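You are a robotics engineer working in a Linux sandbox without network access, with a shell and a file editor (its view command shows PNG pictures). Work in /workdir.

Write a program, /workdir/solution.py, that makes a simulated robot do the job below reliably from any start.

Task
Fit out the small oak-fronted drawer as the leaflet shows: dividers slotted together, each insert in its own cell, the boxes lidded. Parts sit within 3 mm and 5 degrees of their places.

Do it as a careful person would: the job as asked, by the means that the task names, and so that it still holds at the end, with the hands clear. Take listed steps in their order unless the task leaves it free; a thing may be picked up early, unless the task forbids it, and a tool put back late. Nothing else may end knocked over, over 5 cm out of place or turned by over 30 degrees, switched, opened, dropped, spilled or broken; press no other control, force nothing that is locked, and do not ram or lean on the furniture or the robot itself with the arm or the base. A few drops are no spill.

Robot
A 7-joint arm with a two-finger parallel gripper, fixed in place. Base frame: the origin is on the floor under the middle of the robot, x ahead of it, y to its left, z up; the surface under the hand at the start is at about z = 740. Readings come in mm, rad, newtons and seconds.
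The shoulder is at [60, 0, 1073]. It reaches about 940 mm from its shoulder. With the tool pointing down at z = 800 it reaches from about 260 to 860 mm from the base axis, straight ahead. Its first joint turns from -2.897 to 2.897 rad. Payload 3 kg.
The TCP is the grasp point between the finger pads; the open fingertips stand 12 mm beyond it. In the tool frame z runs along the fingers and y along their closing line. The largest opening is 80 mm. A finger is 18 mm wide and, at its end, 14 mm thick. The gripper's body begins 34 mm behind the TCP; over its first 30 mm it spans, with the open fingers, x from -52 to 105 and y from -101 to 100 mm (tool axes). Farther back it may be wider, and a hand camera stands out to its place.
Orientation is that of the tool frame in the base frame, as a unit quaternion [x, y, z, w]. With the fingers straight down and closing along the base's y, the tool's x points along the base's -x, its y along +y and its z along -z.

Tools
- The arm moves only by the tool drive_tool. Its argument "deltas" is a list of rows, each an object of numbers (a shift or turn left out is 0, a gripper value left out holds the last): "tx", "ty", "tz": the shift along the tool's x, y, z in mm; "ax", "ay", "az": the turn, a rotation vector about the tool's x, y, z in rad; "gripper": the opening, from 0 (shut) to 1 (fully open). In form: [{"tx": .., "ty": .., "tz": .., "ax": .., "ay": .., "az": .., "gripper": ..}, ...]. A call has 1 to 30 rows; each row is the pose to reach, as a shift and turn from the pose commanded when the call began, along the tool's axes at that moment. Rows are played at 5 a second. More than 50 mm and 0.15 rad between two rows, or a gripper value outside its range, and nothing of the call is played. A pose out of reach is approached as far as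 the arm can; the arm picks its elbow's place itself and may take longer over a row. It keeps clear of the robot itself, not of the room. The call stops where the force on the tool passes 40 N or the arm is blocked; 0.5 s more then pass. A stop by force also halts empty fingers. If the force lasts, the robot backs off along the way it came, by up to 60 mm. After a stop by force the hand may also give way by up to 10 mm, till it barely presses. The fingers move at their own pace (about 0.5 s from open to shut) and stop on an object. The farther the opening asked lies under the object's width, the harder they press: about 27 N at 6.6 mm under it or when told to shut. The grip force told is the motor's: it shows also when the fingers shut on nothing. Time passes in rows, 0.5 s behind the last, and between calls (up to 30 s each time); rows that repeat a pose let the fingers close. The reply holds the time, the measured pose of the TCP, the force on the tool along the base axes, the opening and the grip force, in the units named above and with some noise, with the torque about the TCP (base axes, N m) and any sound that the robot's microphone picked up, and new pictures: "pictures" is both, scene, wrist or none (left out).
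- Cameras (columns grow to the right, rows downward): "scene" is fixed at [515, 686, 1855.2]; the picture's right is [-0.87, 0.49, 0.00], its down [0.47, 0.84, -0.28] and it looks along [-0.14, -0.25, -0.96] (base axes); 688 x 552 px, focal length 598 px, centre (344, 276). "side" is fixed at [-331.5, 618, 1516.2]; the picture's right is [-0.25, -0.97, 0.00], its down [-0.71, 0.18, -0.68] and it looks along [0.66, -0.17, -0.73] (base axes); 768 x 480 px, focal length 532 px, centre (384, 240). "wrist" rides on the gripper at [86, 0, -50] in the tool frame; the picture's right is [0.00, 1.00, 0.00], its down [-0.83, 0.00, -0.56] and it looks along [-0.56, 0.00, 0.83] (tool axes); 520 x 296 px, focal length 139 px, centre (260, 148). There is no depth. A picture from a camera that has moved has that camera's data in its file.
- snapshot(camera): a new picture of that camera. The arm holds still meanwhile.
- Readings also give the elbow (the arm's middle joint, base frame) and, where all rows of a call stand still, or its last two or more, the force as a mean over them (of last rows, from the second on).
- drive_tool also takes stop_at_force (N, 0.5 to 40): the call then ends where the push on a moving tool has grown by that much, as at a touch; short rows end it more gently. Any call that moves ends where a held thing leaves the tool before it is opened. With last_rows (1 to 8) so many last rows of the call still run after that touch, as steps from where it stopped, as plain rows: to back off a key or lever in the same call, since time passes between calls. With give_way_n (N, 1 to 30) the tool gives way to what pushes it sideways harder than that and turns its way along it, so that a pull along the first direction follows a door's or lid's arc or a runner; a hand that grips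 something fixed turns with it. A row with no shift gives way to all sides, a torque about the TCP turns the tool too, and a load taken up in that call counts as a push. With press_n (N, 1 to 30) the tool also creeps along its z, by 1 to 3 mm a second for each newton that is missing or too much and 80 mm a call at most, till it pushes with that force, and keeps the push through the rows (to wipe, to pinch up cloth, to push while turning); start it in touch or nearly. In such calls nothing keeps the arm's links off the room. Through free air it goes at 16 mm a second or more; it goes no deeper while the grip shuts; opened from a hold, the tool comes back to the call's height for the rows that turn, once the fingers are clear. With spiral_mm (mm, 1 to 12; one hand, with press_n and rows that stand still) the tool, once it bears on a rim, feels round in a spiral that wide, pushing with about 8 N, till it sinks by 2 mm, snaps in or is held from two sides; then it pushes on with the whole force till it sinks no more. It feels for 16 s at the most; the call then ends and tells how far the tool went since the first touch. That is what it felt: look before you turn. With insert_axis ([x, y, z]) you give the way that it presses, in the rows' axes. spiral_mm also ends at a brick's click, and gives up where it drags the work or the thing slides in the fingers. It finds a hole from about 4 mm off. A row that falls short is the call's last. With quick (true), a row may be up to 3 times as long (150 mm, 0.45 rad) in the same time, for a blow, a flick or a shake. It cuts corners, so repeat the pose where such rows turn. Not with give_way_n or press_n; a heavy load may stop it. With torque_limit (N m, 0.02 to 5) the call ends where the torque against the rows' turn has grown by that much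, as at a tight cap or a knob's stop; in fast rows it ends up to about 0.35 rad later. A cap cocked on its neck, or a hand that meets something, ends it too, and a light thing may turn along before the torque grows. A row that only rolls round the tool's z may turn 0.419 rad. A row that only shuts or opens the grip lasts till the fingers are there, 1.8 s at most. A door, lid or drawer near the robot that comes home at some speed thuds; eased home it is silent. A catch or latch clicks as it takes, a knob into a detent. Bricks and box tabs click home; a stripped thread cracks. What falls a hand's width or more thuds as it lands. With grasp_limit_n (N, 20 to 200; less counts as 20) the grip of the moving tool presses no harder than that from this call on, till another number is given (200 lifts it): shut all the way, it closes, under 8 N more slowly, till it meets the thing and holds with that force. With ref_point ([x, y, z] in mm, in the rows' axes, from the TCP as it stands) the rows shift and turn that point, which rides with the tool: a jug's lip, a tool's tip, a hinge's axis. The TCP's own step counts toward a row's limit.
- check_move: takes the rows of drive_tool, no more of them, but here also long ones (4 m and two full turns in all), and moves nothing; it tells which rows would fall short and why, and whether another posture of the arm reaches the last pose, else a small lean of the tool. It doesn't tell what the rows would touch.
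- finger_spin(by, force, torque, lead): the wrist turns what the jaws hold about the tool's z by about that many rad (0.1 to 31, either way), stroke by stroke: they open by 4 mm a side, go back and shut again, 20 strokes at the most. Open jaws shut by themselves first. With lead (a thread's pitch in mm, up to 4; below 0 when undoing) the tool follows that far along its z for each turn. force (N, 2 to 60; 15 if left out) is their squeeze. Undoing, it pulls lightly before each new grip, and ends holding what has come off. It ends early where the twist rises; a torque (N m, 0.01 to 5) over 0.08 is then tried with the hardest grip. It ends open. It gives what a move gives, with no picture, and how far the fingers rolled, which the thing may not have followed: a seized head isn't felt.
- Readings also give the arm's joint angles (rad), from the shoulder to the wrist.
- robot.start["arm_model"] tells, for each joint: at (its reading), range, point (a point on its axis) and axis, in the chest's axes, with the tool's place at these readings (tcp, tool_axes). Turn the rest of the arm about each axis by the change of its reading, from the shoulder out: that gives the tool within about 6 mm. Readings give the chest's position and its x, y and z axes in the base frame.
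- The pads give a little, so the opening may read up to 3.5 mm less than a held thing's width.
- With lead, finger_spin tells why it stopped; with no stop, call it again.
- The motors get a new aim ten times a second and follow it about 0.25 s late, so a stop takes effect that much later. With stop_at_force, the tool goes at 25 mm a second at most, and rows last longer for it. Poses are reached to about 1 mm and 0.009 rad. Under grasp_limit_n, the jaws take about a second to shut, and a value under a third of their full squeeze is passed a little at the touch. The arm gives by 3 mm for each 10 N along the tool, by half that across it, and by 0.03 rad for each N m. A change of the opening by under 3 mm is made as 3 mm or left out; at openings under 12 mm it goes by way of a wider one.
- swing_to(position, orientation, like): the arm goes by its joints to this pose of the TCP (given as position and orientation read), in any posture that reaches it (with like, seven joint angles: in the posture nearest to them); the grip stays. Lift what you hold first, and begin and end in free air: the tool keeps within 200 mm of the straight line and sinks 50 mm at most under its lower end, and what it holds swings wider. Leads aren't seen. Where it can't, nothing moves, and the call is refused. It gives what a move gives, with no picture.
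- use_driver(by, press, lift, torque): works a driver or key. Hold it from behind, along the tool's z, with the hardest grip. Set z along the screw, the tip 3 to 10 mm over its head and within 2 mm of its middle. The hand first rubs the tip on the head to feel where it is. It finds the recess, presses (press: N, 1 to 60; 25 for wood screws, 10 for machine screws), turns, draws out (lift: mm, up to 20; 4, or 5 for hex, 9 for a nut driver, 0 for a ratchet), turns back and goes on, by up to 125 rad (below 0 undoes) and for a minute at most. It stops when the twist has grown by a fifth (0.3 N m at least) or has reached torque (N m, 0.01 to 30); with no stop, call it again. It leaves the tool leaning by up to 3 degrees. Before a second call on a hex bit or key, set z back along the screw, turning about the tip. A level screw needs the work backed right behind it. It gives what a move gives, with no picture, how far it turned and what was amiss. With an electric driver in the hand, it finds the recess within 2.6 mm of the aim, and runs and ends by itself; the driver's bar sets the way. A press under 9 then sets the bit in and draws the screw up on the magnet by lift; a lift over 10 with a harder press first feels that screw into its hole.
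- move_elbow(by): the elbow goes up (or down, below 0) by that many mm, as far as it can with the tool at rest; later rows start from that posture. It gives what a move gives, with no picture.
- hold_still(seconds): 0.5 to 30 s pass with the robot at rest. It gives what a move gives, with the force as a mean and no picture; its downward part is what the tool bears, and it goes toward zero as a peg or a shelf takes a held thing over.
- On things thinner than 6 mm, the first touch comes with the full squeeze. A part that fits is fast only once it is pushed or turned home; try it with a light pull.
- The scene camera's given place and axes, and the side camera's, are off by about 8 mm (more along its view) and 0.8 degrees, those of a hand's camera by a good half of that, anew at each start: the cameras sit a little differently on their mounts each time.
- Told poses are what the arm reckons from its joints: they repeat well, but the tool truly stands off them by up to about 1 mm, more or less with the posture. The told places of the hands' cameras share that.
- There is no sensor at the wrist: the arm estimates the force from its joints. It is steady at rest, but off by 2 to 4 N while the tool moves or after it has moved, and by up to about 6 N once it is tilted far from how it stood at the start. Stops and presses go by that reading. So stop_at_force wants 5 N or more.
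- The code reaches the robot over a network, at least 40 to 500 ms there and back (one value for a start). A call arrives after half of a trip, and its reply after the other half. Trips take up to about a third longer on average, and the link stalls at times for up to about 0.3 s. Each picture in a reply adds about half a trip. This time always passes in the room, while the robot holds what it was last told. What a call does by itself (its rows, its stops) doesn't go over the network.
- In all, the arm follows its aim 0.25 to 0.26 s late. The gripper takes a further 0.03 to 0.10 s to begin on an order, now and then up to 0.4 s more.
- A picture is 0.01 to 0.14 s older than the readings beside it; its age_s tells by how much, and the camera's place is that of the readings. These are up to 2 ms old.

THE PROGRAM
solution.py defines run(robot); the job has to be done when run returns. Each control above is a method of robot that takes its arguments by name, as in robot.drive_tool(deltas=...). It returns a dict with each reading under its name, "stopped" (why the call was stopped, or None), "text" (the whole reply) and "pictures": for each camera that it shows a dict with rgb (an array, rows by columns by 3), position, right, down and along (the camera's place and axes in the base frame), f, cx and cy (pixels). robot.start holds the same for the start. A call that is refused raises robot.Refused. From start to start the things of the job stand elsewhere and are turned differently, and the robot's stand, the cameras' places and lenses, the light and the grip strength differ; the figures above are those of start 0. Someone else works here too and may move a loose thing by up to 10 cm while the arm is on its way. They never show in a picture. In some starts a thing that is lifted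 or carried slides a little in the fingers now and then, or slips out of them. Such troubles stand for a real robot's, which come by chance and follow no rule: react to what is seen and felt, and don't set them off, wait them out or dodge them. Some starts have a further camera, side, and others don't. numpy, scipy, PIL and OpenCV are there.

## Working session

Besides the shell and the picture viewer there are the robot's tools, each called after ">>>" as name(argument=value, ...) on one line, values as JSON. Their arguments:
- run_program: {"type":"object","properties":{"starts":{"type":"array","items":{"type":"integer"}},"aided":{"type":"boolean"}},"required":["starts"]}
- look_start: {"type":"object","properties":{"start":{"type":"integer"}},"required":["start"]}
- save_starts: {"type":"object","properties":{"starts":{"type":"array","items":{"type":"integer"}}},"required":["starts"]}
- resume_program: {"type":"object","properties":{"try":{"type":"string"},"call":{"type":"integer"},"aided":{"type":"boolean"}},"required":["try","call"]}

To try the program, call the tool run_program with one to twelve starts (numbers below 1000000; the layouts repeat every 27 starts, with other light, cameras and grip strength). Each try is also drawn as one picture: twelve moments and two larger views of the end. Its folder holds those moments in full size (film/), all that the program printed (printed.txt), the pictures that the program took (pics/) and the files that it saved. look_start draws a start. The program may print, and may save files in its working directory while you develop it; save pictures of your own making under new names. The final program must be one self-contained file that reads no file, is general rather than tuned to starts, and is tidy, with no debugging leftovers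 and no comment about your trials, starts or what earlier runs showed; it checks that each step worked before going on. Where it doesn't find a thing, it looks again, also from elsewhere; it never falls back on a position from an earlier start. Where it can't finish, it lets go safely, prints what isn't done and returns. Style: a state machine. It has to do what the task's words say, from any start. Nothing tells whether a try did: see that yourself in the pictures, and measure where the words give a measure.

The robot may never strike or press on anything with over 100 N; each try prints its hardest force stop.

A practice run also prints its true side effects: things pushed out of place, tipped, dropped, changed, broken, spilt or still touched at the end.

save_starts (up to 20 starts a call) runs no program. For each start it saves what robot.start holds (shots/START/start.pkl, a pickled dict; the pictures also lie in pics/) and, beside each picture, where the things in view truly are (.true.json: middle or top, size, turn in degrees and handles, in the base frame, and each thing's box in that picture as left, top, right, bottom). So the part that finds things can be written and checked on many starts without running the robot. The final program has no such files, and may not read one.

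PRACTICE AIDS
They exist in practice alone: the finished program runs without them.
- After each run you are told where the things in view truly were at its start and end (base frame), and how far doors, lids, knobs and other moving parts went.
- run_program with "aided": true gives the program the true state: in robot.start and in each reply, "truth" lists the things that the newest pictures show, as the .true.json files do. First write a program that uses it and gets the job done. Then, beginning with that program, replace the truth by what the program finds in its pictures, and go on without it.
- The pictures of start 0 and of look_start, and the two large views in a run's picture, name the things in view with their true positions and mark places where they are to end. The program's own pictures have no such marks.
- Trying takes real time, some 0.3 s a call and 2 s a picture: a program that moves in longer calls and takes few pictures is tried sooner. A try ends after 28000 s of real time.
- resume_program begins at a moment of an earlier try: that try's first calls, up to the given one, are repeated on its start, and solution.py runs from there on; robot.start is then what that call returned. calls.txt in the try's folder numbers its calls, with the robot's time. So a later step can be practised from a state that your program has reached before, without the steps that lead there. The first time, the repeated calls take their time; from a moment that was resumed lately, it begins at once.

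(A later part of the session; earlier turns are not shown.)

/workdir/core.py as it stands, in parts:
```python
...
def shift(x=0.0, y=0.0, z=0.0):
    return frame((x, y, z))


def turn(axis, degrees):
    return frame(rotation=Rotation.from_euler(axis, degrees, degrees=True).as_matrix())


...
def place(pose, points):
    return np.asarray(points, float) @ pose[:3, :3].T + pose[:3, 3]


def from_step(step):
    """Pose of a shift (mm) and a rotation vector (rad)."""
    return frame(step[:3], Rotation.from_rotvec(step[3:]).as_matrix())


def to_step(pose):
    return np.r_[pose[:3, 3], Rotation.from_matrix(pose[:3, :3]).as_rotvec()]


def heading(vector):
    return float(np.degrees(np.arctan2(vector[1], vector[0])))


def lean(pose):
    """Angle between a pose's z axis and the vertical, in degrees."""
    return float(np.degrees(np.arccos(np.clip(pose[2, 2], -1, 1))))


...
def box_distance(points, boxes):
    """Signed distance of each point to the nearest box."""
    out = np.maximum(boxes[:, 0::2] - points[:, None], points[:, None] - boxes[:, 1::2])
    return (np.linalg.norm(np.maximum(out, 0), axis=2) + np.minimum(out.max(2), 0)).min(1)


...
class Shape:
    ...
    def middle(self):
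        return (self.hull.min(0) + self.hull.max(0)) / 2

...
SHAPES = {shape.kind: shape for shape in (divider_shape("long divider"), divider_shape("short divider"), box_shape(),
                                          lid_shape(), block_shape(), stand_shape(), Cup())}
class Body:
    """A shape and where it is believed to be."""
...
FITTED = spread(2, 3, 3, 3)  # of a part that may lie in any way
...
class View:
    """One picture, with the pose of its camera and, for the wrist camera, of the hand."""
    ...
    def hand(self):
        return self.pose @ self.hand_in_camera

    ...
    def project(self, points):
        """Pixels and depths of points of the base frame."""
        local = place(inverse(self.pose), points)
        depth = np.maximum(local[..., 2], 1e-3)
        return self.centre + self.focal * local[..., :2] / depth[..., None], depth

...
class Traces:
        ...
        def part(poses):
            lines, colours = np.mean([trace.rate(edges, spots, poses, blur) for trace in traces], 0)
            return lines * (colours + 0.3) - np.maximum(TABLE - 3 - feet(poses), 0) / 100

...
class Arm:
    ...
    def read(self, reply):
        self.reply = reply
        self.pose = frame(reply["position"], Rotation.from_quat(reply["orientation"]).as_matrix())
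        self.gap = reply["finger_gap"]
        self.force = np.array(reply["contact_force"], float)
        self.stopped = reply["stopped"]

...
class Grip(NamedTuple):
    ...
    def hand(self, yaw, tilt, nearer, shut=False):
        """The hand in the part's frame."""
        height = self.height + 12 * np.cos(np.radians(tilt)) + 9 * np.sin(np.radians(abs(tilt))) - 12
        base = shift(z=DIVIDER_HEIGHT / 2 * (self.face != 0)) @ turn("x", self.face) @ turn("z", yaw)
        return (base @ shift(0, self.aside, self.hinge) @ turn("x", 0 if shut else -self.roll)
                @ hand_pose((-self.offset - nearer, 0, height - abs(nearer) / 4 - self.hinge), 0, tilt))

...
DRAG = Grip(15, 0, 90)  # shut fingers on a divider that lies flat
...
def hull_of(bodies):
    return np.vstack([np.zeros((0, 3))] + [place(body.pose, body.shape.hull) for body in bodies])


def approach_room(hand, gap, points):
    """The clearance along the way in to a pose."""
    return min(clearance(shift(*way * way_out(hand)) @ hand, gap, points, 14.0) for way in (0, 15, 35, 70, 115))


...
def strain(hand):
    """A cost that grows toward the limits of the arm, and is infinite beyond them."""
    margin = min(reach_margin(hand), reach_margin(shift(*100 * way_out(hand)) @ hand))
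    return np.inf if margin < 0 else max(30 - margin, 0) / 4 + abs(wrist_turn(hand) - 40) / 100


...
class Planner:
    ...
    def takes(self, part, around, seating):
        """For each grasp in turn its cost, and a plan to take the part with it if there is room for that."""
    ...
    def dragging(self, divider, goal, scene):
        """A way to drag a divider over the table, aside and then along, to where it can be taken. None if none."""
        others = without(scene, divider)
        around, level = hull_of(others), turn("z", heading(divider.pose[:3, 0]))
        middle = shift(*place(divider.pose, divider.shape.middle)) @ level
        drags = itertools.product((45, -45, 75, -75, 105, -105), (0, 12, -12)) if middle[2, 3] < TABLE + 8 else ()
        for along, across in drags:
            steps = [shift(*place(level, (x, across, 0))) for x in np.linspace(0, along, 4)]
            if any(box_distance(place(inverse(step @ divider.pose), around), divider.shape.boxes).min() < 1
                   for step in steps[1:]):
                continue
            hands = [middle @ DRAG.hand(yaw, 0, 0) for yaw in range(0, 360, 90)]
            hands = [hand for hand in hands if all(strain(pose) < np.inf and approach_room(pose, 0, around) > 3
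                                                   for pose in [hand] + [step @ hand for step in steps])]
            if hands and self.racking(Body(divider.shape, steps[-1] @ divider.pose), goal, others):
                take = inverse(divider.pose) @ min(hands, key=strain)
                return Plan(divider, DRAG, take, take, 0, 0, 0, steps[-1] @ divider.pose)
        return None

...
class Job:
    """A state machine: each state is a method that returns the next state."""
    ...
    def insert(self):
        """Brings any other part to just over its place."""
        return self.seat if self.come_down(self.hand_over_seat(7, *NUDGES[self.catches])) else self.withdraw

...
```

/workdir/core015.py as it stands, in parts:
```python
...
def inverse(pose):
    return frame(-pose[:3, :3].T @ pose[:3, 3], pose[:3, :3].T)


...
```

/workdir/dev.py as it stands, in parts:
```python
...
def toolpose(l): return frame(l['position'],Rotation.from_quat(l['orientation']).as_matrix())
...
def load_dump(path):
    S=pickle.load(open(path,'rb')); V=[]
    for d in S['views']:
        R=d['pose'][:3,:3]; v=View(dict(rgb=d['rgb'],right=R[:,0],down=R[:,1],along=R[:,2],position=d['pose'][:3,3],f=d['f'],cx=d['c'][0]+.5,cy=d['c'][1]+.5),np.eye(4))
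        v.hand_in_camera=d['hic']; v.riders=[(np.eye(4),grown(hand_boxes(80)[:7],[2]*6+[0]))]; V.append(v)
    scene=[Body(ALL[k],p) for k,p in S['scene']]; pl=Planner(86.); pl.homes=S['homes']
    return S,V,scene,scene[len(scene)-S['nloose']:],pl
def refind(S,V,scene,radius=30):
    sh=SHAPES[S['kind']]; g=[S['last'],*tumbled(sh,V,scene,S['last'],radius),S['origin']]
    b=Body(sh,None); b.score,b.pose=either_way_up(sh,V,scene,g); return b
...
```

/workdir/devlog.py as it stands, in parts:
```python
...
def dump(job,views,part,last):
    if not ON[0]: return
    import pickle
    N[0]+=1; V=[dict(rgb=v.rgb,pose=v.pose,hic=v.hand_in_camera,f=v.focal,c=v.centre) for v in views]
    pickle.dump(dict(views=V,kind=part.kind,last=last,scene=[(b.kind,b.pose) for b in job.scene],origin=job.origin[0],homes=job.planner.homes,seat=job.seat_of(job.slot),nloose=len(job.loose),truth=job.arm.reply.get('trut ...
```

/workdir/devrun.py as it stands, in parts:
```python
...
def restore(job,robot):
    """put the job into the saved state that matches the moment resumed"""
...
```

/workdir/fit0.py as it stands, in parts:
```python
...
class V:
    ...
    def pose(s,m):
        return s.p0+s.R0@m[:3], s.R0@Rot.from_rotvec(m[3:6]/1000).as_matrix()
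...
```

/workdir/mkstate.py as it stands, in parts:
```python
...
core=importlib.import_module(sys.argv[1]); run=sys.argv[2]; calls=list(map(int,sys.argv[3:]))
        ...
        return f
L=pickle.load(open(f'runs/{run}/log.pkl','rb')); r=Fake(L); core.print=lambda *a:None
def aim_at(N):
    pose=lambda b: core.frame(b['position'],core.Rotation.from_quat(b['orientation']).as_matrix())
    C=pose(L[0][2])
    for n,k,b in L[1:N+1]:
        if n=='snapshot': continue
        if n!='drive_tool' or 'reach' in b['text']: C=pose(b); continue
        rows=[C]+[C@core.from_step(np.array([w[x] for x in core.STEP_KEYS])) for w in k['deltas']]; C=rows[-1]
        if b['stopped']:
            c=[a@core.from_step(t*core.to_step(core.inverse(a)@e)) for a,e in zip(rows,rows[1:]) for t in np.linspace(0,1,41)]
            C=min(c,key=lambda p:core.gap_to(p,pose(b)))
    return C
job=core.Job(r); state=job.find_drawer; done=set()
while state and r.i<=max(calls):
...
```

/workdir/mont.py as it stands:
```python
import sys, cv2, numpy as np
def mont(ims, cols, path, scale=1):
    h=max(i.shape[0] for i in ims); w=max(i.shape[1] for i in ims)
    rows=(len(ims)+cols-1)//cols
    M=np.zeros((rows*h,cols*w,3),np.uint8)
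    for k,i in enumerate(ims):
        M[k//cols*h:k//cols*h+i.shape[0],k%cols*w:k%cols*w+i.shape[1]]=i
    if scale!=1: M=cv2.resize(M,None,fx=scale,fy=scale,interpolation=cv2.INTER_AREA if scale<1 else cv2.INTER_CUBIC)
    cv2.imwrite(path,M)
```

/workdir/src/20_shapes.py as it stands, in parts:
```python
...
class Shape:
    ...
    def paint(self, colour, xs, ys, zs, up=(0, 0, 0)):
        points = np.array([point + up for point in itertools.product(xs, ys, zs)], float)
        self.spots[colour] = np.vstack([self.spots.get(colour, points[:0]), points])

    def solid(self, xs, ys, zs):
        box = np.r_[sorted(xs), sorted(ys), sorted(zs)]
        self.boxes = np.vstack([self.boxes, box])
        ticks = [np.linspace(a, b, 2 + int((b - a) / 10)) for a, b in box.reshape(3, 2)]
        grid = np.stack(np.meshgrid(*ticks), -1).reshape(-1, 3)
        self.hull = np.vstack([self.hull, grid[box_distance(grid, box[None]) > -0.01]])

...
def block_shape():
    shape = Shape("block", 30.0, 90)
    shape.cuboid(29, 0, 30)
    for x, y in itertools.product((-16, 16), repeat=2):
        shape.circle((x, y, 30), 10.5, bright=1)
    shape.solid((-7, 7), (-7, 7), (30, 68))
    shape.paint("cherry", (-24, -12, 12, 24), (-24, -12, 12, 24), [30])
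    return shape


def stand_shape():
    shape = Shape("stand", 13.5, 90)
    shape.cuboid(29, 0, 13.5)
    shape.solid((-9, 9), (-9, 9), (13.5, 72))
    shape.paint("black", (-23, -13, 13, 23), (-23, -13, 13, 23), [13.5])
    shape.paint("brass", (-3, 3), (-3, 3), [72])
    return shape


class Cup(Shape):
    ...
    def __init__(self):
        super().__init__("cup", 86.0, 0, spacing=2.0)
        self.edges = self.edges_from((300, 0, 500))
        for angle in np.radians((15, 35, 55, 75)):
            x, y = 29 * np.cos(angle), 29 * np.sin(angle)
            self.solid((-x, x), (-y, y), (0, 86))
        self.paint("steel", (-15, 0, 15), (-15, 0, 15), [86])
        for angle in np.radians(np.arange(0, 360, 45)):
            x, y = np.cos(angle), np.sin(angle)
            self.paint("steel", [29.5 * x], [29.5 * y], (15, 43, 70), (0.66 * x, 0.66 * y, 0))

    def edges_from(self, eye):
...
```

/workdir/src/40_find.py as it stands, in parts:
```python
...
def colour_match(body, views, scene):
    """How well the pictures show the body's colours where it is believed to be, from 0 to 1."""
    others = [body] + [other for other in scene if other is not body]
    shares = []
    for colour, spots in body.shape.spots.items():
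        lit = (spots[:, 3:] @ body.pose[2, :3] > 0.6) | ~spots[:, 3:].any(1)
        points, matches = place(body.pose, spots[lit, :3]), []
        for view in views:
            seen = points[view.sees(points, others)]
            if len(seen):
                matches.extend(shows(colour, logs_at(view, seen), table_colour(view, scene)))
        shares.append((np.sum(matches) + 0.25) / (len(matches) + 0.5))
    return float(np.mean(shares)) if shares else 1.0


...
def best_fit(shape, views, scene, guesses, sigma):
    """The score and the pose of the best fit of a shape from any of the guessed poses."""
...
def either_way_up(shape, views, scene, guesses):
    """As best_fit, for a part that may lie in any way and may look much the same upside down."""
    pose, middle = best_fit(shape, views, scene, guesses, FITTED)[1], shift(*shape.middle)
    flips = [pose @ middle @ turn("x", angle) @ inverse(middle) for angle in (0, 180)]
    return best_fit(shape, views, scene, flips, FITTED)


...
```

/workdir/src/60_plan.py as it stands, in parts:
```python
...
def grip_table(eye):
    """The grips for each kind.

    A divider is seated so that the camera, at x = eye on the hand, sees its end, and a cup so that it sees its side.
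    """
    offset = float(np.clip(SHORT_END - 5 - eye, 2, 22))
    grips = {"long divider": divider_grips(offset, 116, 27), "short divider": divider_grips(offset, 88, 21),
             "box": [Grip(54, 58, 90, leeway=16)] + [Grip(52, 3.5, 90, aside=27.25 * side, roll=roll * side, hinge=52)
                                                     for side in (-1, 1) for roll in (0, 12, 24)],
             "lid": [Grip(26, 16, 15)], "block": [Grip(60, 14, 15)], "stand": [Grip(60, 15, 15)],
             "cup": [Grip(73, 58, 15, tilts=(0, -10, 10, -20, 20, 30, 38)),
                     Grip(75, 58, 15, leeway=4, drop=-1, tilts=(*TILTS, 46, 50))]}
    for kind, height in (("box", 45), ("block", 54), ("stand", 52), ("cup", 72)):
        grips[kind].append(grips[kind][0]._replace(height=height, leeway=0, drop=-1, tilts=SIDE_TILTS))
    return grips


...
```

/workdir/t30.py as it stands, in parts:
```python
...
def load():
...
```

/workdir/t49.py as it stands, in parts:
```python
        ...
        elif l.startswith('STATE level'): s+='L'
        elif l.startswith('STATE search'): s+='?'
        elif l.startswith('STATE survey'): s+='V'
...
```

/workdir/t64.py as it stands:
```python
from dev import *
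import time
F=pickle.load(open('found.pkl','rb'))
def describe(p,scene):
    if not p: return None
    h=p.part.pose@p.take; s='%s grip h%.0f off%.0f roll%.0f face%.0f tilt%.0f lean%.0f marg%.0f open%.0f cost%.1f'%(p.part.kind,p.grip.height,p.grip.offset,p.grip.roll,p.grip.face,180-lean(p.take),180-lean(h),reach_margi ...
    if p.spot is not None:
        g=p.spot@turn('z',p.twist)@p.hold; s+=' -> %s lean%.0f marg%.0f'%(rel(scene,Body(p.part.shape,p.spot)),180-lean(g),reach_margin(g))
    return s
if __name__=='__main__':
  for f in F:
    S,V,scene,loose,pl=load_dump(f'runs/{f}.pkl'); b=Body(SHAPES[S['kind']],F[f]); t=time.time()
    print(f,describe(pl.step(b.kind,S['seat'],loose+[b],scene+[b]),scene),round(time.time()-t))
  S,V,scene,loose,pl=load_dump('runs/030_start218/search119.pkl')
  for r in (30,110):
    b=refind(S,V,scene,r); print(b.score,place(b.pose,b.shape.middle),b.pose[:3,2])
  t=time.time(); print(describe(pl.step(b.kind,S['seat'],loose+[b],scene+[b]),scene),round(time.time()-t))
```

```bash
cd /workdir; cat > t68.py <<'E'
from t64 import *
f='030_start220/search009'; S,V,scene,loose,pl=load_dump(f'runs/{f}.pkl'); b=Body(SHAPES[S['kind']],F[f]); around=hull_of(scene)
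level=turn('z',heading(b.pose[:3,0])); middle=shift(*place(b.pose,b.shape.middle))@level
print([ (round(strain(middle@DRAG.hand(y,0,0)),1),round(approach_room(middle@DRAG.hand(y,0,0),0,around),1)) for y in range(0,360,90)])
for along in (0,45,-45,75,-75,105,-105):
  for across in (0,12,-12):
    st=shift(*place(level,(along,across,0))); m=Body(b.shape,st@b.pose)
    print(along,across,[(o.kind[:4],round(d,1)) for o in scene for d in [box_distance(place(inverse(m.pose),hull_of([o])),b.shape.boxes).min()] if d<3],any(p for c,p in pl.takes(m,around,False)))
E
python3 t68.py
```

```text
[(0.7, -3.9), (0.2, 2.2), (1.1, -3.9), (inf, -1.3)]
0 0 [] False
0 12 [] True
0 -12 [('draw', 0.9)] False
45 0 [] True
45 12 [] True
45 -12 [('draw', 0.9)] False
-45 0 [] True
-45 12 [] True
-45 -12 [('draw', 0.9)] True
75 0 [('leaf', -2.9)] True
75 12 [('leaf', -2.9)] True
75 -12 [('draw', 0.9), ('leaf', -2.9)] True
-75 0 [] True
-75 12 [] True
-75 -12 [('draw', 0.9)] True
105 0 [('leaf', -2.9)] True
105 12 [('leaf', -2.9)] True
105 -12 [('draw', 1.0), ('leaf', -2.9)] True
-105 0 [] True
-105 12 [] True
-105 -12 [('draw', 0.9)] True
```

```bash
cd /workdir; python3 - <<'E'
p='src/60_plan.py'; s=open(p).read()
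s=s.replace('''            hands = [middle @ DRAG.hand(yaw, 0, 0) for yaw in range(0, 360, 90)]
''','''            hands = [middle @ DRAG.hand(yaw, tilt, 0) for yaw in range(0, 360, 90) for tilt in (-12, 12)]
''')
s=s.replace('''approach_room(pose, 0, around) > 3
''','''approach_room(pose, 0, around) > 4
''')
open(p,'w').write(s)
E
./build.sh; python3 t64.py | head -2; python3 mkstate.py core030 030_start220 65 & python3 mkstate.py core030 030_start216 292; wait; python3 mkstate.py core030 030_start218 386 & python3 mkstate.py core030 030_start217 90; wait
cat > x4.py <<'E'
import sys; sys.path.insert(0,'/workdir')
import devrun, core, numpy as np
from core import *
class J(Job):
    def find_drawer(s):
        st=devrun.restore(s,s.arm.robot); s.slot.tries=1; s.n0=len(s.placed)
        return getattr(s,st)
    def tick_off(s,part):
        super().tick_off(part); return s.finish if part.kind==s.__dict__.setdefault('k0',part.kind) else s.choose
def run(robot):
    devrun.run(robot,J)
E
cat > solution.py <<'E'
import sys; sys.path.insert(0,'/workdir')
from x4 import run
E
echo '{"cap":650}' > devcfg.json
```

```text
030_start202/search008 long divider grip h10 off116 roll0 face-90 tilt90 lean1 marg30 open48 cost17.9 -> ('long ', array([-152., -121.,   98.]), -35, 90) lean0 marg86 9
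030_start220/search009 long divider grip h15 off0 roll0 face0 tilt101 lean12 marg127 open0 cost0.0 -> ('long ', array([-172.,   44.,    4.]), 87, 89) lean12 marg128 14
Traceback (most recent call last):
  File "/workdir/mkstate.py", line 30, in <module>
    state=state()
  File "/workdir/core030.py", line 1678, in search
    views = [self.look_at(point, distance, (yaw, yaw + 20, yaw - 20), (-12, 0, 12, 30))
             ~~~~~~~~~~~~^^^^^^^^^^^^^^^^^^^^^^^^^^^^^^^^^^^^^^^^^^^^^^^^^^^^^^^^^^^^^^
  File "/workdir/core030.py", line 1391, in look_at
    if clearance(hand, 80, points) >= 25 and self.travel(hand, opening=80, pictures="wrist"):
                                             ~~~~~~~~~~~^^^^^^^^^^^^^^^^^^^^^^^^^^^^^^^^^^^^
  File "/workdir/core030.py", line 1350, in travel
    return arm.move(*route, target, **options)
           ~~~~~~~~^^^^^^^^^^^^^^^^^^^^^^^^^^^
  File "/workdir/core030.py", line 937, in move
    if not self.play(poses[1:] + poses[-1:], **options):
           ~~~~~~~~~^^^^^^^^^^^^^^^^^^^^^^^^^^^^^^^^^^^
  File "/workdir/core030.py", line 925, in play
    self.read(self.robot.drive_tool(deltas=rows, **options))
              ~~~~~~~~~~~~~~~~~~~~~^^^^^^^^^^^^^^^^^^^^^^^^
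  File "/workdir/mkstate.py", line 10, in f
    s.i+=1; assert s.L[s.i][0]==n,(s.i,n,s.L[s.i][0]); return s.L[s.i][2]
                   ~~~^^^^^
IndexError: list index out of range
Traceback (most recent call last):
  File "/workdir/mkstate.py", line 30, in <module>
    state=state()
  File "/workdir/core030.py", line 1553, in approach
    view, scene, moved = self.arm.view(), self.scene, False
                         ~~~~~~~~~~~~~^^
  File "/workdir/core030.py", line 957, in view
    self.reply = dict(self.reply, pictures=self.robot.snapshot(camera=camera)["pictures"])
                                           ~~~~~~~~~~~~~~~~~~~^^^^^^^^^^^^^^^
  File "/workdir/mkstate.py", line 10, in f
    s.i+=1; assert s.L[s.i][0]==n,(s.i,n,s.L[s.i][0]); return s.L[s.i][2]
                   ^^^^^^^^^^^^^^
AssertionError: (203, 'snapshot', 'drive_tool')
Traceback (most recent call last):
  File "/workdir/mkstate.py", line 30, in <module>
    state=state()
  File "/workdir/core030.py", line 1678, in search
    views = [self.look_at(point, distance, (yaw, yaw + 20, yaw - 20), (-12, 0, 12, 30))
             ~~~~~~~~~~~~^^^^^^^^^^^^^^^^^^^^^^^^^^^^^^^^^^^^^^^^^^^^^^^^^^^^^^^^^^^^^^
  File "/workdir/core030.py", line 1391, in look_at
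    if clearance(hand, 80, points) >= 25 and self.travel(hand, opening=80, pictures="wrist"):
                                             ~~~~~~~~~~~^^^^^^^^^^^^^^^^^^^^^^^^^^^^^^^^^^^^
  File "/workdir/core030.py", line 1350, in travel
    return arm.move(*route, target, **options)
           ~~~~~~~~^^^^^^^^^^^^^^^^^^^^^^^^^^^
  File "/workdir/core030.py", line 937, in move
    if not self.play(poses[1:] + poses[-1:], **options):
           ~~~~~~~~~^^^^^^^^^^^^^^^^^^^^^^^^^^^^^^^^^^^
  File "/workdir/core030.py", line 925, in play
    self.read(self.robot.drive_tool(deltas=rows, **options))
              ~~~~~~~~~~~~~~~~~~~~~^^^^^^^^^^^^^^^^^^^^^^^^
  File "/workdir/mkstate.py", line 10, in f
    s.i+=1; assert s.L[s.i][0]==n,(s.i,n,s.L[s.i][0]); return s.L[s.i][2]
                   ^^^^^^^^^^^^^^
AssertionError: (94, 'drive_tool', 'snapshot')
Traceback (most recent call last):
  File "/workdir/mkstate.py", line 30, in <module>
    state=state()
  File "/workdir/core030.py", line 1678, in search
    views = [self.look_at(point, distance, (yaw, yaw + 20, yaw - 20), (-12, 0, 12, 30))
             ~~~~~~~~~~~~^^^^^^^^^^^^^^^^^^^^^^^^^^^^^^^^^^^^^^^^^^^^^^^^^^^^^^^^^^^^^^
  File "/workdir/core030.py", line 1391, in look_at
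    if clearance(hand, 80, points) >= 25 and self.travel(hand, opening=80, pictures="wrist"):
                                             ~~~~~~~~~~~^^^^^^^^^^^^^^^^^^^^^^^^^^^^^^^^^^^^
  File "/workdir/core030.py", line 1350, in travel
    return arm.move(*route, target, **options)
           ~~~~~~~~^^^^^^^^^^^^^^^^^^^^^^^^^^^
  File "/workdir/core030.py", line 937, in move
    if not self.play(poses[1:] + poses[-1:], **options):
           ~~~~~~~~~^^^^^^^^^^^^^^^^^^^^^^^^^^^^^^^^^^^
  File "/workdir/core030.py", line 925, in play
    self.read(self.robot.drive_tool(deltas=rows, **options))
              ~~~~~~~~~~~~~~~~~~~~~^^^^^^^^^^^^^^^^^^^^^^^^
  File "/workdir/mkstate.py", line 10, in f
    s.i+=1; assert s.L[s.i][0]==n,(s.i,n,s.L[s.i][0]); return s.L[s.i][2]
                   ^^^^^^^^^^^^^^
AssertionError: (70, 'drive_tool', 'snapshot')
```

```bash
cd /workdir; python3 - <<'E'
s=open('mkstate.py').read()
s=s.replace("s.i+=1; assert s.L[s.i][0]==n,(s.i,n,s.L[s.i][0]); return s.L[s.i][2]","""s.i+=1; assert s.L[s.i][0]==n,(s.i,n,s.L[s.i][0])
            if s.i+1<len(s.L) and s.L[s.i+1][1]=={'deltas':[{'gripper':0.}]*3}: s.i+=1; return dict(s.L[s.i][2],stopped='dev drop')
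            return s.L[s.i][2]""")
s=s.replace("np.array([w[x] for x in core.STEP_KEYS])","np.array([w.get(x,0.) for x in core.STEP_KEYS])")
s=s.replace("if n!='drive_tool' or 'reach' in b['text']:","if n!='drive_tool' or 'reach' in b['text'] or k=={'deltas':[{'gripper':0.}]*3}:")
open('mkstate.py','w').write(s)
E
(python3 mkstate.py core030 030_start220 65; python3 mkstate.py core030 030_start218 386) 2>&1 | tail -3 & (python3 mkstate.py core030 030_start216 292; python3 mkstate.py core030 030_start217 90) 2>&1 | tail -3; wait; cat x4.py solution.py devcfg.json
```

```text
                   ^^^^^^^^^^^^^^
AssertionError: (203, 'snapshot', 'drive_tool')
030_start217 90 choose 284.6
    s.i+=1; assert s.L[s.i][0]==n,(s.i,n,s.L[s.i][0])
                   ^^^^^^^^^^^^^^
AssertionError: (353, 'snapshot', 'drive_tool')
import sys; sys.path.insert(0,'/workdir')
import devrun, core, numpy as np
from core import *
class J(Job):
    def find_drawer(s):
        st=devrun.restore(s,s.arm.robot); s.slot.tries=1; s.n0=len(s.placed)
        return getattr(s,st)
    def tick_off(s,part):
        super().tick_off(part); return s.finish if part.kind==s.__dict__.setdefault('k0',part.kind) else s.choose
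def run(robot):
    devrun.run(robot,J)
import sys; sys.path.insert(0,'/workdir')
from x4 import run
{"cap":650}
```

```bash
cd /workdir; cat > mkstate2.py <<'E'
"""mkstate2.py run dump: the job's state at the start of the search that made a dump"""
import sys, core
from dev import *
run,n=sys.argv[1],int(sys.argv[2]); L=pickle.load(open(f'runs/{run}/log.pkl','rb')); T=open(f'runs/{run}/dbg.txt').read()
N=int([l for l in T.split(f'  dump {n}\n')[0].split('\n') if l.startswith('STATE search')][-1].split()[-1])
S,V,scene,loose,pl=load_dump(f'runs/{run}/search{n:03d}.pkl')
src=open('mkstate.py').read(); exec(src[src.index('def aim_at'):src.index('job=core.Job')])
class R: start=L[0][2]
job=Job(R); job.fixed=scene[:2]; job.loose=loose; job.planner=pl
for s,b in zip(job.slots,scene[2:len(scene)-len(loose)]): s.part=b
job.slot=next(s for s in job.slots if not s.part); job.part=job.lost=Body(SHAPES[S['kind']],S['last']); job.origin=(S['origin'],np.eye(4))
t=T.split('mount')[1].split('\n')[0].replace('[',' ').replace(']',' ').split(); mount=from_step(np.array(list(map(float,t[1:7])))/MRAD)
samples=[to_step(inverse(toolpose(b))@View(b['pictures']['wrist']).told) for k,_,b in L[:60] if k=='drive_tool' and 'wrist' in b['pictures']]
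d=dict(job.__dict__); d.pop('arm')
pickle.dump(dict(job=d,mount=mount,samples=samples,state='search',aim=aim_at(N),reply=L[N][2]),open(f'states/{run}_{N}.pkl','wb')); print(run,N,job.slot,L[N][0])
E
python3 mkstate2.py 030_start216 78; python3 mkstate2.py 030_start218 119; python3 mkstate2.py 030_start220 9;  python3 mkstate2.py 030_start202 8; ls states | grep 030; sed -i "s/s.__dict__.setdefault('k0',part.kind)/s.k0/; s/s.n0=len(s.placed)/s.k0=s.slot.kind/" x4.py
```

```text
030_start216 287 block at (33, 66) drive_tool
030_start218 386 cup at (99, 66) drive_tool
030_start220 60 long divider at (0, 33) drive_tool
030_start202 42 long divider at (0, 33) drive_tool
030_start202_42.pkl
030_start216_287.pkl
030_start217_90.pkl
030_start218_386.pkl
030_start220_60.pkl
030_start220_65.pkl
```

>>> resume_program(try="030_start220", call=60)

```text
start 220: the program ran to its end; ended at 373 s after 67 calls; force stops 0; side effects: none; picture: runs/031_start220/film.png
truly, at the start (base frame, mm): long divider middle [108.0, 670.0, 766.0], turned 45.0 degrees; long divider middle [197.0, 580.0, 766.0], turned 45.0 degrees; short divider middle [79.0, 699.0, 766.0], turned 45.0 degrees; short divider middle [138.0, 640.0, 766.0], turned 45.0 degrees; short divider middle [168.0, 610.0, 766.0], turned 45.0 degrees; walnut box middle [605.0, 419.0, 768.0], turned 77.0 degrees; walnut lid middle [689.0, 194.0, 754.0], turned 41.0 degrees; walnut box middle [632.0, 281.0, 768.0], turned -79.0 degrees; walnut lid middle [451.0, 98.0, 754.0], turned -99.0 degrees; walnut box middle [774.0, 123.0, 768.0], turned -40.0 degrees; walnut lid middle [558.0, 8.0, 754.0], turned 94.0 degrees; steel brush cup middle [731.0, 460.0, 783.0], turned 161.0 degrees; cherry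 lipstick block middle [337.0, 208.0, 774.0], turned 47.0 degrees; steel brush cup middle [715.0, 322.0, 783.0], turned 49.0 degrees; cherry lipstick block middle [611.0, 96.0, 774.0], turned -42.0 degrees; black ring stand middle [495.0, 186.0, 776.0], turned 31.0 degrees
truly, at the end (base frame, mm): long divider middle [338.0, 407.0, 768.0], turned 135.0 degrees; long divider middle [385.0, 454.0, 768.0], turned -45.0 degrees; short divider middle [79.0, 699.0, 766.0], turned 45.0 degrees; short divider middle [138.0, 640.0, 766.0], turned 45.0 degrees; short divider middle [168.0, 610.0, 766.0], turned 45.0 degrees; walnut box middle [605.0, 419.0, 768.0], turned 77.0 degrees; walnut lid middle [689.0, 194.0, 754.0], turned 41.0 degrees; walnut box middle [632.0, 281.0, 768.0], turned -79.0 degrees; walnut lid middle [451.0, 98.0, 754.0], turned -99.0 degrees; walnut box middle [774.0, 123.0, 768.0], turned -40.0 degrees; walnut lid middle [558.0, 8.0, 754.0], turned 94.0 degrees; steel brush cup middle [731.0, 460.0, 783.0], turned 161.0 degrees; cherry lipstick block middle [337.0, 208.0, 774.0], turned 47.0 degrees; steel brush cup middle [715.0, 322.0, 783.0], turned 49.0 degrees; cherry lipstick block middle [611.0, 96.0, 774.0], turned -42.0 degrees; black ring stand middle [495.0, 186.0, 776.0], turned 31.0 degrees
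Not done: short divider at (66, 0); short divider at (0, 0); short div
cpu 43 calls 68
```

```bash
cd /workdir; grep -v 'pic\|STATE\|dump' runs/031_start220/dbg.txt | cut -c1-210
```

```text
sits long divider at (0, 33) 5 False 0.15 [ 0.1   0.19  0.   -6.85] 0.89 98.51 [-194.2  -32.6   -4.6 1224.1 1156.2 1174.5]
SEARCH 5 0.89 [237.06 554.26 743.74] lean 89.12 [-174.28   -0.74    3.74]
plan long divider at (0, 33) [223.75 569.18 743.43] FALLEN ASIDE [0.0, 0.0, 0.0] lean 12.0 (0.0, 0.0, 0.0) 0.0 margin 126.71
lower 5.75 [ 0.  -0.4  0.1] stopped in row 9: the force on the tool 
lower 5.75 [-0.6 -0.5 -0.8] stopped in row 2: the force on the tool 
DRAG [33.58 29.95  0.  ] [-2.7 -2.6  7.4] chest axes: [[1.0, 0.0, 0.0002], [0.0, 1.0, 0.0004], [-0.0002, -0.0004, 1.0]]
sight 0.77 [-0.   0.3  0.2  2.9  0.9  0.6] [-0.5 -0.2 -0.4 -0.5  2.5  0.5] [ 0.2 -0.2  0.2 -0.4 -0.4 -0.4] [ 0.2 -0.3  0.  -1.4 -2.2 -0.6] [-0.2 -0.2 -0.1  1.4 -1.6 -0.6]
sits long divider at (0, 33) 5 False 0.15 [ 0.81 -0.52  0.06  0.83] 0.88 96.17 [-192.1    8.1   -4.7 1229.1 1159.1 1170.1]
SEARCH 5 0.88 [267.3  581.46 743.45] lean 89.45 [-172.14   39.88    3.45]
plan long divider at (0, 33) [254.02 596.41 743.26] FALLEN ASIDE [48.0, 0.0, 18.1] lean 0.55 (-116, 0.0, 0.0) -90 margin 71.11
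grasp 0.59 [-0.48  0.23  0.47 -6.09 -6.16 -1.62]
gap 38.9 [ 0.  -0.3 -0.6] 27.8
sits long divider at (0, 33) 5 False 0.17 [-0.37  4.31  0.9  46.61] 0.75 108.66 [ 135.  -144.6   90.  1402.4  814.   821.4]
SEARCH 5 0.75 [382.5  237.86 838.22] lean 89.44 [ 152.33 -121.5    98.22]
plan long divider at (0, 33) [377.25 257.16 838.03] FALLEN  [60.4, 0.0, 8.5] lean 63.44 (2.0, 0.0, -26) 0.0 margin 46.23
grasp 0.74 [-1.26  0.22  0.35  8.93 -4.44  3.19]
gap 5.5 [ 0.7 -0.3  0.9] 28.3
in hand 0.37 1.05 [  0.    -0.28  -0.    -0.43 -51.97  -1.25]
sight 0.77 [ 0.   0.  -0.1 -1.4 -1.5 -1.7]
lower 5.94 [-0.8 -1.1  0.1] stopped in row 9: the force on the tool 
lower 5.94 [-0.7 -1.1 -1. ] stopped in row 3: the force on the tool 
LEVEL 5.94 [-0.7 -1.1 -1. ]
in hand 3.78 2.25 [  0.    -0.24  -0.    -0.36 -27.57  -0.91]
sight 0.77 [ 0.3  0.1 -0.  -1.8 -2.3 -1.7]
push 1.5 -0.08
push 2.5 -0.01
push 3.5 1.0
push 4.5 2.04
turned 1.39 [-1.35 -0.29 -0.38  1.05 -1.   -0.94]
in hand 4.01 0.0 [ 0.   -0.11 -0.    0.31 -9.75 -1.58]
thread 2.56 [ 0.11  0.49 -0.13  1.04  1.01  0.94] -17.82
lower 5.38 [-1.6 -0.4 -0.1] stopped in row 10: the force on the tool
lower 5.38 [-1.9 -0.4  0.7] stopped in row 3: the force on the tool 
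insert 3.38 drop 0.0 [-1.9 -0.4  0.7] 5.5
sight 0.77 [-0.   0.7  0.3 -1.4 -0.3 -2.7] [-1.   0.2 -0.2  0.8 -1.4 -2.2]
sits long divider at (0, 33) 2 True 0.7 [ 0.32 -0.28 -0.23  2.11] 0.74 0.37 [  0.4  -0.6  -0.1 -10.9  -0.5   2. ]
PRINT Placed the long divider at (0, 33).
PRINT Not done: short divider at (66, 0); short divider at (0, 0); short divider at (-66, 0); box at (33, -66); box at (99, 0); box at (-33, 0); lid at (33, -66); lid at (99, 0); lid at (-33, 0); stand at (-99,
```

>>> resume_program(try="030_start216", call=287)

```text
start 216: the program ran to its end; ended at 1073 s after 102 calls; force stops 0; side effects: none; picture: runs/032_start216/film.png
truly, at the start (base frame, mm): long divider middle [108.0, 740.0, 766.0], turned 45.0 degrees; long divider middle [197.0, 651.0, 766.0], turned 45.0 degrees; short divider middle [78.0, 770.0, 766.0], turned 45.0 degrees; short divider middle [138.0, 711.0, 766.0], turned 45.0 degrees; short divider middle [168.0, 681.0, 766.0], turned 45.0 degrees; walnut box middle [787.0, 499.0, 768.0], turned 119.0 degrees; walnut lid middle [380.0, 222.0, 754.0], turned 126.0 degrees; walnut box middle [600.0, 53.0, 768.0], turned 58.0 degrees; walnut lid middle [506.0, 100.0, 754.0], turned 52.0 degrees; walnut box middle [713.0, 213.0, 768.0], turned -29.0 degrees; walnut lid middle [665.0, 118.0, 754.0], turned 46.0 degrees; steel brush cup middle [534.0, 360.0, 783.0], turned 65.0 degrees; cherry lipstick block middle [471.0, 264.0, 774.0], turned -144.0 degrees; steel brush cup middle [702.0, 322.0, 783.0], turned 51.0 degrees; cherry lipstick block middle [613.0, 172.0, 774.0], turned -42.0 degrees; black ring stand middle [583.0, 254.0, 776.0], turned -38.0 degrees
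truly, at the end (base frame, mm): long divider middle [339.0, 479.0, 768.0], turned 135.0 degrees; long divider middle [385.0, 526.0, 768.0], turned 135.0 degrees; short divider middle [409.0, 456.0, 768.0], turned -135.0 degrees; short divider middle [316.0, 549.0, 768.0], turned -135.0 degrees; short divider middle [362.0, 503.0, 768.0], turned -135.0 degrees; walnut box middle [339.0, 527.0, 776.0], turned -134.0 degrees; walnut lid middle [339.0, 527.0, 811.0], turned -134.0 degrees; walnut box middle [433.0, 432.0, 776.0], turned 135.0 degrees; walnut lid middle [338.0, 432.0, 811.0], turned 135.0 degrees; walnut box middle [338.0, 432.0, 776.0], turned -45.0 degrees; walnut lid middle [433.0, 432.0, 811.0], turned 45.0 degrees; steel brush cup middle [565.0, 423.0, 783.0], turned 66.0 degrees; cherry lipstick block middle [386.0, 573.0, 782.0], turned -135.0 degrees; steel brush cup middle [702.0, 322.0, 783.0], turned 51.0 degrees; cherry lipstick block middle [553.0, 267.0, 769.0], turned -128.0 degrees; black ring stand middle [246.0, 525.0, 784.0], turned 45.0 degrees
Cannot go on: the block at (33, 66) was not found, reached or got in, in 8 tries
Not done: block at (33, 66); cup at (-99, 66); cup at (99, 66)
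cpu 98 calls 103
```

```bash
cd /workdir; grep -v 'pic\|dump' runs/032_start216/dbg.txt | cut -c1-210 | head -70
```

```text
STATE find_drawer 737.9 call 0
STATE search 737.9 call 0
sits block at (33, 66) 5 False 0.05 [ 0.14 -0.95  0.01 -2.92] 0.47 141.2 [  263.7   -98.7    21.     87.  -1576.3    88.7]
SEARCH 5 0.47 [523.41 290.87 768.79] lean 90.41 [262.93 -36.36  28.79]
STATE choose 754.6 call 5
plan block at (33, 66) [535.53 362.43 740.  ]  ASIDE [80.0, 0.0, 0.1] lean 0.0 (0.0, 0.0, 0.0) 0.0 margin 139.48
STATE approach 754.6 call 5
approach cup True 0.56 0.64 [-0.02  0.51  0.    0.    0.    0.11]
STATE grasp 784.4 call 6
grasp 0.6 [ 1.07  0.7  -0.17 -1.88 -0.53  4.18]
gap 57.4 [-2.   0.7  0.3] 44.9
STATE carry 790.5 call 10
STATE set_aside 794.5 call 12
in hand 1 0.63 [-0.04  0.04  0.06  3.83 -4.7  -0.  ]
STATE choose 801.9 call 17
plan block at (33, 66) [550.05 269.75 769.04] FALLEN ASIDE [36.0, 90.0, 22.8] lean 25.1 (0.0, 0.0, 0.0) 0.0 margin 71.53
STATE approach 801.9 call 17
STATE grasp 811.2 call 18
grasp 0.31 [-0.5   0.6   0.15  3.11 -5.64  6.02]
gap 0.0 [-2.   0.8  1.6] 34.6
STATE back_off 819.6 call 23
STATE search 822.4 call 25
sits block at (33, 66) 5 False 0.04 [ 0.25 -2.09 -0.27 -6.57] 0.61 141.16 [  263.7   -98.8    20.6    88.  -1568.1    87. ]
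SEARCH 5 0.61 [523.29 290.86 768.59] lean 89.95 [262.86 -36.45  28.59]
STATE choose 841.8 call 31
plan block at (33, 66) [549.93 269.73 768.56] FALLEN ASIDE [36.0, 90.0, 27.3] lean 24.79 (0.0, 0.0, 0.0) 0.0 margin 71.42
STATE approach 841.8 call 31
STATE grasp 857.6 call 32
grasp 0.32 [-0.52  0.36  0.08  4.41 -3.18  2.18]
gap 0.0 [-1.8  0.2 -1.1] 34.9
STATE back_off 865.0 call 37
STATE search 867.8 call 39
sits block at (33, 66) 5 False 0.04 [  0.28  -1.9   -0.24 -13.5 ] 0.6 141.21 [  263.7   -98.9    20.9    89.  -1570.8    86.9]
SEARCH 5 0.6 [523.21 290.74 768.85] lean 90.11 [262.89 -36.59  28.85]
STATE choose 887.0 call 45
plan block at (33, 66) [549.86 269.63 768.91] FALLEN ASIDE [36.0, 90.0, 31.0] lean 15.07 (0.0, 0.0, 0.0) 0.0 margin 36.5
STATE approach 887.0 call 45
approach cup False 0.41 0.33 [ 1.29 -0.85  0.    0.    0.   -0.  ]
STATE grasp 907.0 call 47
grasp 0.13 [-0.31 -0.56 -0.56  0.19 -1.63  3.03]
gap 0.0 [-1.6  0.8  0.1] 35.0
STATE back_off 914.4 call 52
STATE search 917.4 call 54
sits block at (33, 66) 5 False 0.04 [  0.02  -2.08  -0.1  -19.8 ] 0.61 141.19 [  263.7   -98.9    20.7    89.  -1569.5    87.5]
SEARCH 5 0.61 [523.28 290.78 768.64] lean 90.03 [262.91 -36.52  28.64]
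STATE choose 931.2 call 59
plan block at (33, 66) [549.94 269.67 768.66] FALLEN ASIDE [36.0, 90.0, 32.7] lean 24.87 (0.0, 0.0, 0.0) 0.0 margin 71.26
STATE approach 931.2 call 59
STATE grasp 947.0 call 60
grasp 0.31 [-0.23  0.07 -0.47  0.77 -4.24 -0.26]
gap 0.0 [-2.2 -0.7 -0.9] 34.7
STATE back_off 954.4 call 65
STATE search 957.3 call 67
sits block at (33, 66) 5 False 0.05 [ -0.14  -1.93  -0.15 -16.42] 0.61 141.17 [  263.6   -98.9    20.9    86.5 -1569.1    86.8]
SEARCH 5 0.61 [523.23 290.87 768.91] lean 90.0 [262.81 -36.49  28.91]
STATE choose 976.5 call 73
plan block at (33, 66) [549.85 269.71 768.91] FALLEN ASIDE [36.0, 90.0, 35.8] lean 14.99 (0.0, 0.0, 0.0) 0.0 margin 36.41
STATE approach 976.5 call 73
approach cup False 0.38 0.33 [ 2.02 -0.93  0.    0.    0.    0.  ]
STATE grasp 996.5 call 75
grasp 0.13 [-0.16 -0.53 -1.08 -0.82  2.11  1.17]
gap 0.0 [-0.4  0.8 -1.3] 35.0
STATE back_off 1004.6 call 80
STATE search 1007.6 call 82
sits block at (33, 66) 5 False 0.04 [ 0.25 -2.05 -0.26 -4.2 ] 0.62 141.2 [  263.7   -98.9    20.7    85.9 -1569.1    88.1]
SEARCH 5 0.62 [523.24 290.77 768.66] lean 90.0 [262.88 -36.55  28.66]
STATE choose 1021.4 call 87
plan block at (33, 66) [549.87 269.63 768.66] FALLEN ASIDE [36.0, 90.0, 37.4] lean 24.77 (0.0, 0.0, 0.0) 0.0 margin 71.74
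STATE approach 1021.4 call 87
STATE grasp 1036.0 call 88
```

```bash
cd /workdir; cat > t65.py <<'E'
from dev import *
out=[]
for f,p in (('030_start216/search083',(545,273,769)),('030_start216/search065',(526,300,776))):
    S,V,scene,loose,pl=load_dump(f'runs/{f}.pkl'); row=[]
    for v in V:
        c=np.clip(v.project(np.array([p],float))[0][0].astype(int),(45,45),(475,251)); row.append(cv2.resize(v.rgb[c[1]-45:c[1]+45,c[0]-45:c[0]+45,::-1][::-1,::-1].copy(),None,fx=3.2,fy=3.2,interpolation=cv2.INTER_CUBIC))
    out.append(np.hstack(row))
cv2.imwrite('v/a.png',np.vstack(out))
E
rm -f v/a.png; python3 t65.py
```

```text
(no output)
```

View /workdir/v/a.png

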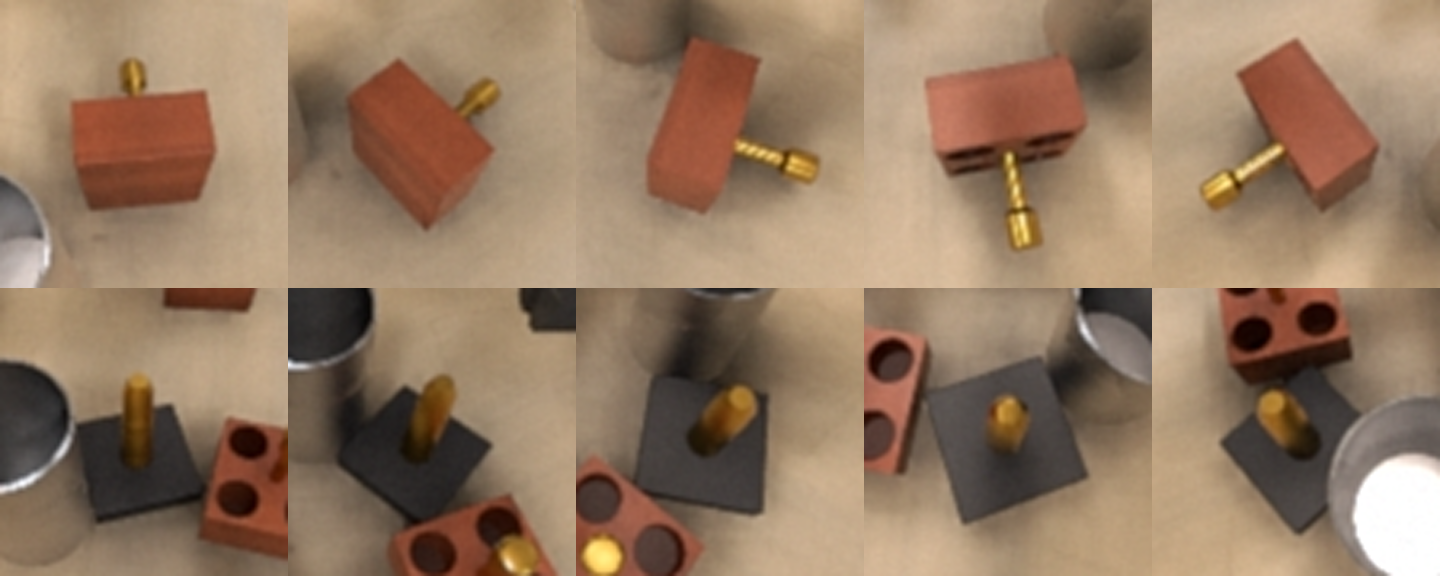

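```bash
cd /workdir; python3 - <<'E'
p='src/20_shapes.py'; s=open(p).read()
s=s.replace('''        for angle in np.radians(np.arange(0, 360, 45)):
            x, y = np.cos(angle), np.sin(angle)
            self.paint("steel", [29.5 * x], [29.5 * y], (15, 43, 70), (0.66 * x, 0.66 * y, 0))
''','''        self.paint_sides("steel", 29.5, (15, 43, 70), count=8)
''')
s=s.replace('''    def solid(self, xs, ys, zs):''','''    def paint_sides(self, colour, radius, zs, count=4):
        """Spots all round the axis, of which those on top count when the shape lies on its side."""
        for angle in np.arange(count) * 2 * np.pi / count:
            x, y, weight = np.cos(angle), np.sin(angle), 0.66 if count > 4 else 1
            self.paint(colour, [radius * x], [radius * y], zs, (weight * x, weight * y, 0))

    def solid(self, xs, ys, zs):''')
s=s.replace('''    shape.paint("cherry", (-24, -12, 12, 24), (-24, -12, 12, 24), [30])
''','''    shape.paint("cherry", (-24, -12, 12, 24), (-24, -12, 12, 24), [30])
    shape.paint_sides("cherry", 29, (7, 15, 23))
    shape.paint_sides("brass", 7, (57, 63))
''')
s=s.replace('''    shape.paint("brass", (-3, 3), (-3, 3), [72])
''','''    shape.paint("brass", (-3, 3), (-3, 3), [72])
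    shape.paint_sides("brass", 9, (40, 58))
''')
s=s.replace('''shape.solid((-9, 9), (-9, 9), (13.5, 72))''','''shape.solid((-8, 8), (-8, 8), (13.5, 72))''').replace('shape.paint_sides("brass", 9, (40, 58))','shape.paint_sides("brass", 8, (40, 58))')
open(p,'w').write(s)
p='src/40_find.py'; s=open(p).read()
s=s.replace('''        shares.append((np.sum(matches) + 0.25) / (len(matches) + 0.5))
''','''        shares += [(np.sum(matches) + 0.25) / (len(matches) + 0.5)] if lit.any() else []
''')
s=s.replace('''best_fit(shape, views, scene, guesses, FITTED)[1], shift(*shape.middle)
''','''best_fit(shape, views, scene, guesses, FITTED)[1], shift(z=shape.level / 2)
''')
open(p,'w').write(s)
p='src/60_plan.py'; s=open(p).read()
s=s.replace('("block", 54)','("block", 62)')
open(p,'w').write(s)
E
./build.sh; cat > t69.py <<'E'
from dev import *
import glob,sys
# every search dump with the truth: how far off is the find?
for f in sorted(glob.glob(sys.argv[1])):
    S,V,scene,loose,pl=load_dump(f)
    if 'divider' in S['kind'] and len(sys.argv)<3: continue
    b=refind(S,V,scene); m=place(b.pose,b.shape.middle)
    T=[t for t in S['truth'] or [] if t['name'].endswith(S['kind'])]; t=min(T,key=lambda t:np.linalg.norm(t['centre']-m)) if T else None
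    print(f[5:-4],S['kind'],round(b.score,2),m.round(),'lean',round(lean(b.pose)),t and ((t['centre']-m).round(),t['tilt']))
E
python3 t69.py 'runs/030_start21[2-6]/search*.pkl' & python3 t69.py 'runs/030_start218/search[01][0-268-9]*.pkl'; wait
```

```text
030_start218/search065 box 0.63 [375. 366. 817.] lean 90 (array([ 0., -1.,  0.]), 90)
030_start218/search081 lid 0.57 [338. 292. 812.] lean 1 (array([ 0.,  1., -1.]), 0)
030_start218/search092 lid 0.63 [486. 212. 754.] lean 1 (array([-0.,  1.,  0.]), 0)
030_start218/search119 cup 0.52 [739. 108. 769.] lean 90 (array([-0.,  1.,  0.]), 90)
030_start218/search124 cup 0.55 [739. 108. 768.] lean 90 (array([-0.,  1.,  1.]), 90)
030_start218/search129 cup 0.53 [739. 108. 769.] lean 90 (array([-0.,  1.,  0.]), 90)
030_start212/search074 block 0.79 [465. 281. 774.] lean 0 (array([ 0., -0.,  0.]), 0)
030_start213/search048 box 0.61 [368. 434. 816.] lean 0 (array([ 0., -2.,  0.]), 0)
030_start213/search059 box 0.65 [606. 480. 767.] lean 0 (array([-0., -1.,  1.]), 0)
030_start213/search083 lid 0.7 [779. 308. 753.] lean 1 (array([-0., -1.,  1.]), 0)
030_start214/search036 box 0.77 [466. 510. 816.] lean 0 (array([0., 1., 0.]), 0)
030_start216/search046 lid 0.8 [380. 223. 753.] lean 1 (array([-1.,  0.,  1.]), 0)
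030_start216/search065 stand 0.73 [526. 301. 776.] lean 1 (array([-0.,  0.,  0.]), 0)
030_start216/search078 block 0.65 [553. 267. 769.] lean 89 (array([-0., -0., -0.]), 90)
030_start216/search083 block 0.66 [553. 267. 769.] lean 90 (array([-0., -0.,  0.]), 90)
030_start216/search088 block 0.66 [553. 267. 769.] lean 90 (array([-0., -0.,  0.]), 90)
030_start216/search093 block 0.65 [553. 267. 769.] lean 90 (array([-0., -0., -0.]), 90)
```

>>> resume_program(try="030_start216", call=287)

```text
start 216: the program ran to its end; ended at 804 s after 21 calls; force stops 0; side effects: none; picture: runs/033_start216/film.png
truly, at the start (base frame, mm): long divider middle [108.0, 740.0, 766.0], turned 45.0 degrees; long divider middle [197.0, 651.0, 766.0], turned 45.0 degrees; short divider middle [78.0, 770.0, 766.0], turned 45.0 degrees; short divider middle [138.0, 711.0, 766.0], turned 45.0 degrees; short divider middle [168.0, 681.0, 766.0], turned 45.0 degrees; walnut box middle [787.0, 499.0, 768.0], turned 119.0 degrees; walnut lid middle [380.0, 222.0, 754.0], turned 126.0 degrees; walnut box middle [600.0, 53.0, 768.0], turned 58.0 degrees; walnut lid middle [506.0, 100.0, 754.0], turned 52.0 degrees; walnut box middle [713.0, 213.0, 768.0], turned -29.0 degrees; walnut lid middle [665.0, 118.0, 754.0], turned 46.0 degrees; steel brush cup middle [534.0, 360.0, 783.0], turned 65.0 degrees; cherry lipstick block middle [471.0, 264.0, 774.0], turned -144.0 degrees; steel brush cup middle [702.0, 322.0, 783.0], turned 51.0 degrees; cherry lipstick block middle [613.0, 172.0, 774.0], turned -42.0 degrees; black ring stand middle [583.0, 254.0, 776.0], turned -38.0 degrees
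truly, at the end (base frame, mm): long divider middle [339.0, 479.0, 768.0], turned 135.0 degrees; long divider middle [385.0, 526.0, 768.0], turned 135.0 degrees; short divider middle [409.0, 456.0, 768.0], turned -135.0 degrees; short divider middle [316.0, 549.0, 768.0], turned -135.0 degrees; short divider middle [362.0, 503.0, 768.0], turned -135.0 degrees; walnut box middle [339.0, 527.0, 776.0], turned -134.0 degrees; walnut lid middle [339.0, 527.0, 811.0], turned -134.0 degrees; walnut box middle [433.0, 432.0, 776.0], turned 135.0 degrees; walnut lid middle [338.0, 432.0, 811.0], turned 135.0 degrees; walnut box middle [338.0, 432.0, 776.0], turned -45.0 degrees; walnut lid middle [433.0, 432.0, 811.0], turned 45.0 degrees; steel brush cup middle [535.0, 362.0, 783.0], turned 66.0 degrees; cherry lipstick block middle [386.0, 573.0, 782.0], turned -135.0 degrees; steel brush cup middle [702.0, 322.0, 783.0], turned 51.0 degrees; cherry lipstick block middle [432.0, 526.0, 782.0], turned 45.0 degrees; black ring stand middle [246.0, 525.0, 784.0], turned 45.0 degrees
Not done: cup at (-99, 66); cup at (99, 66)
cpu 9 calls 22
```

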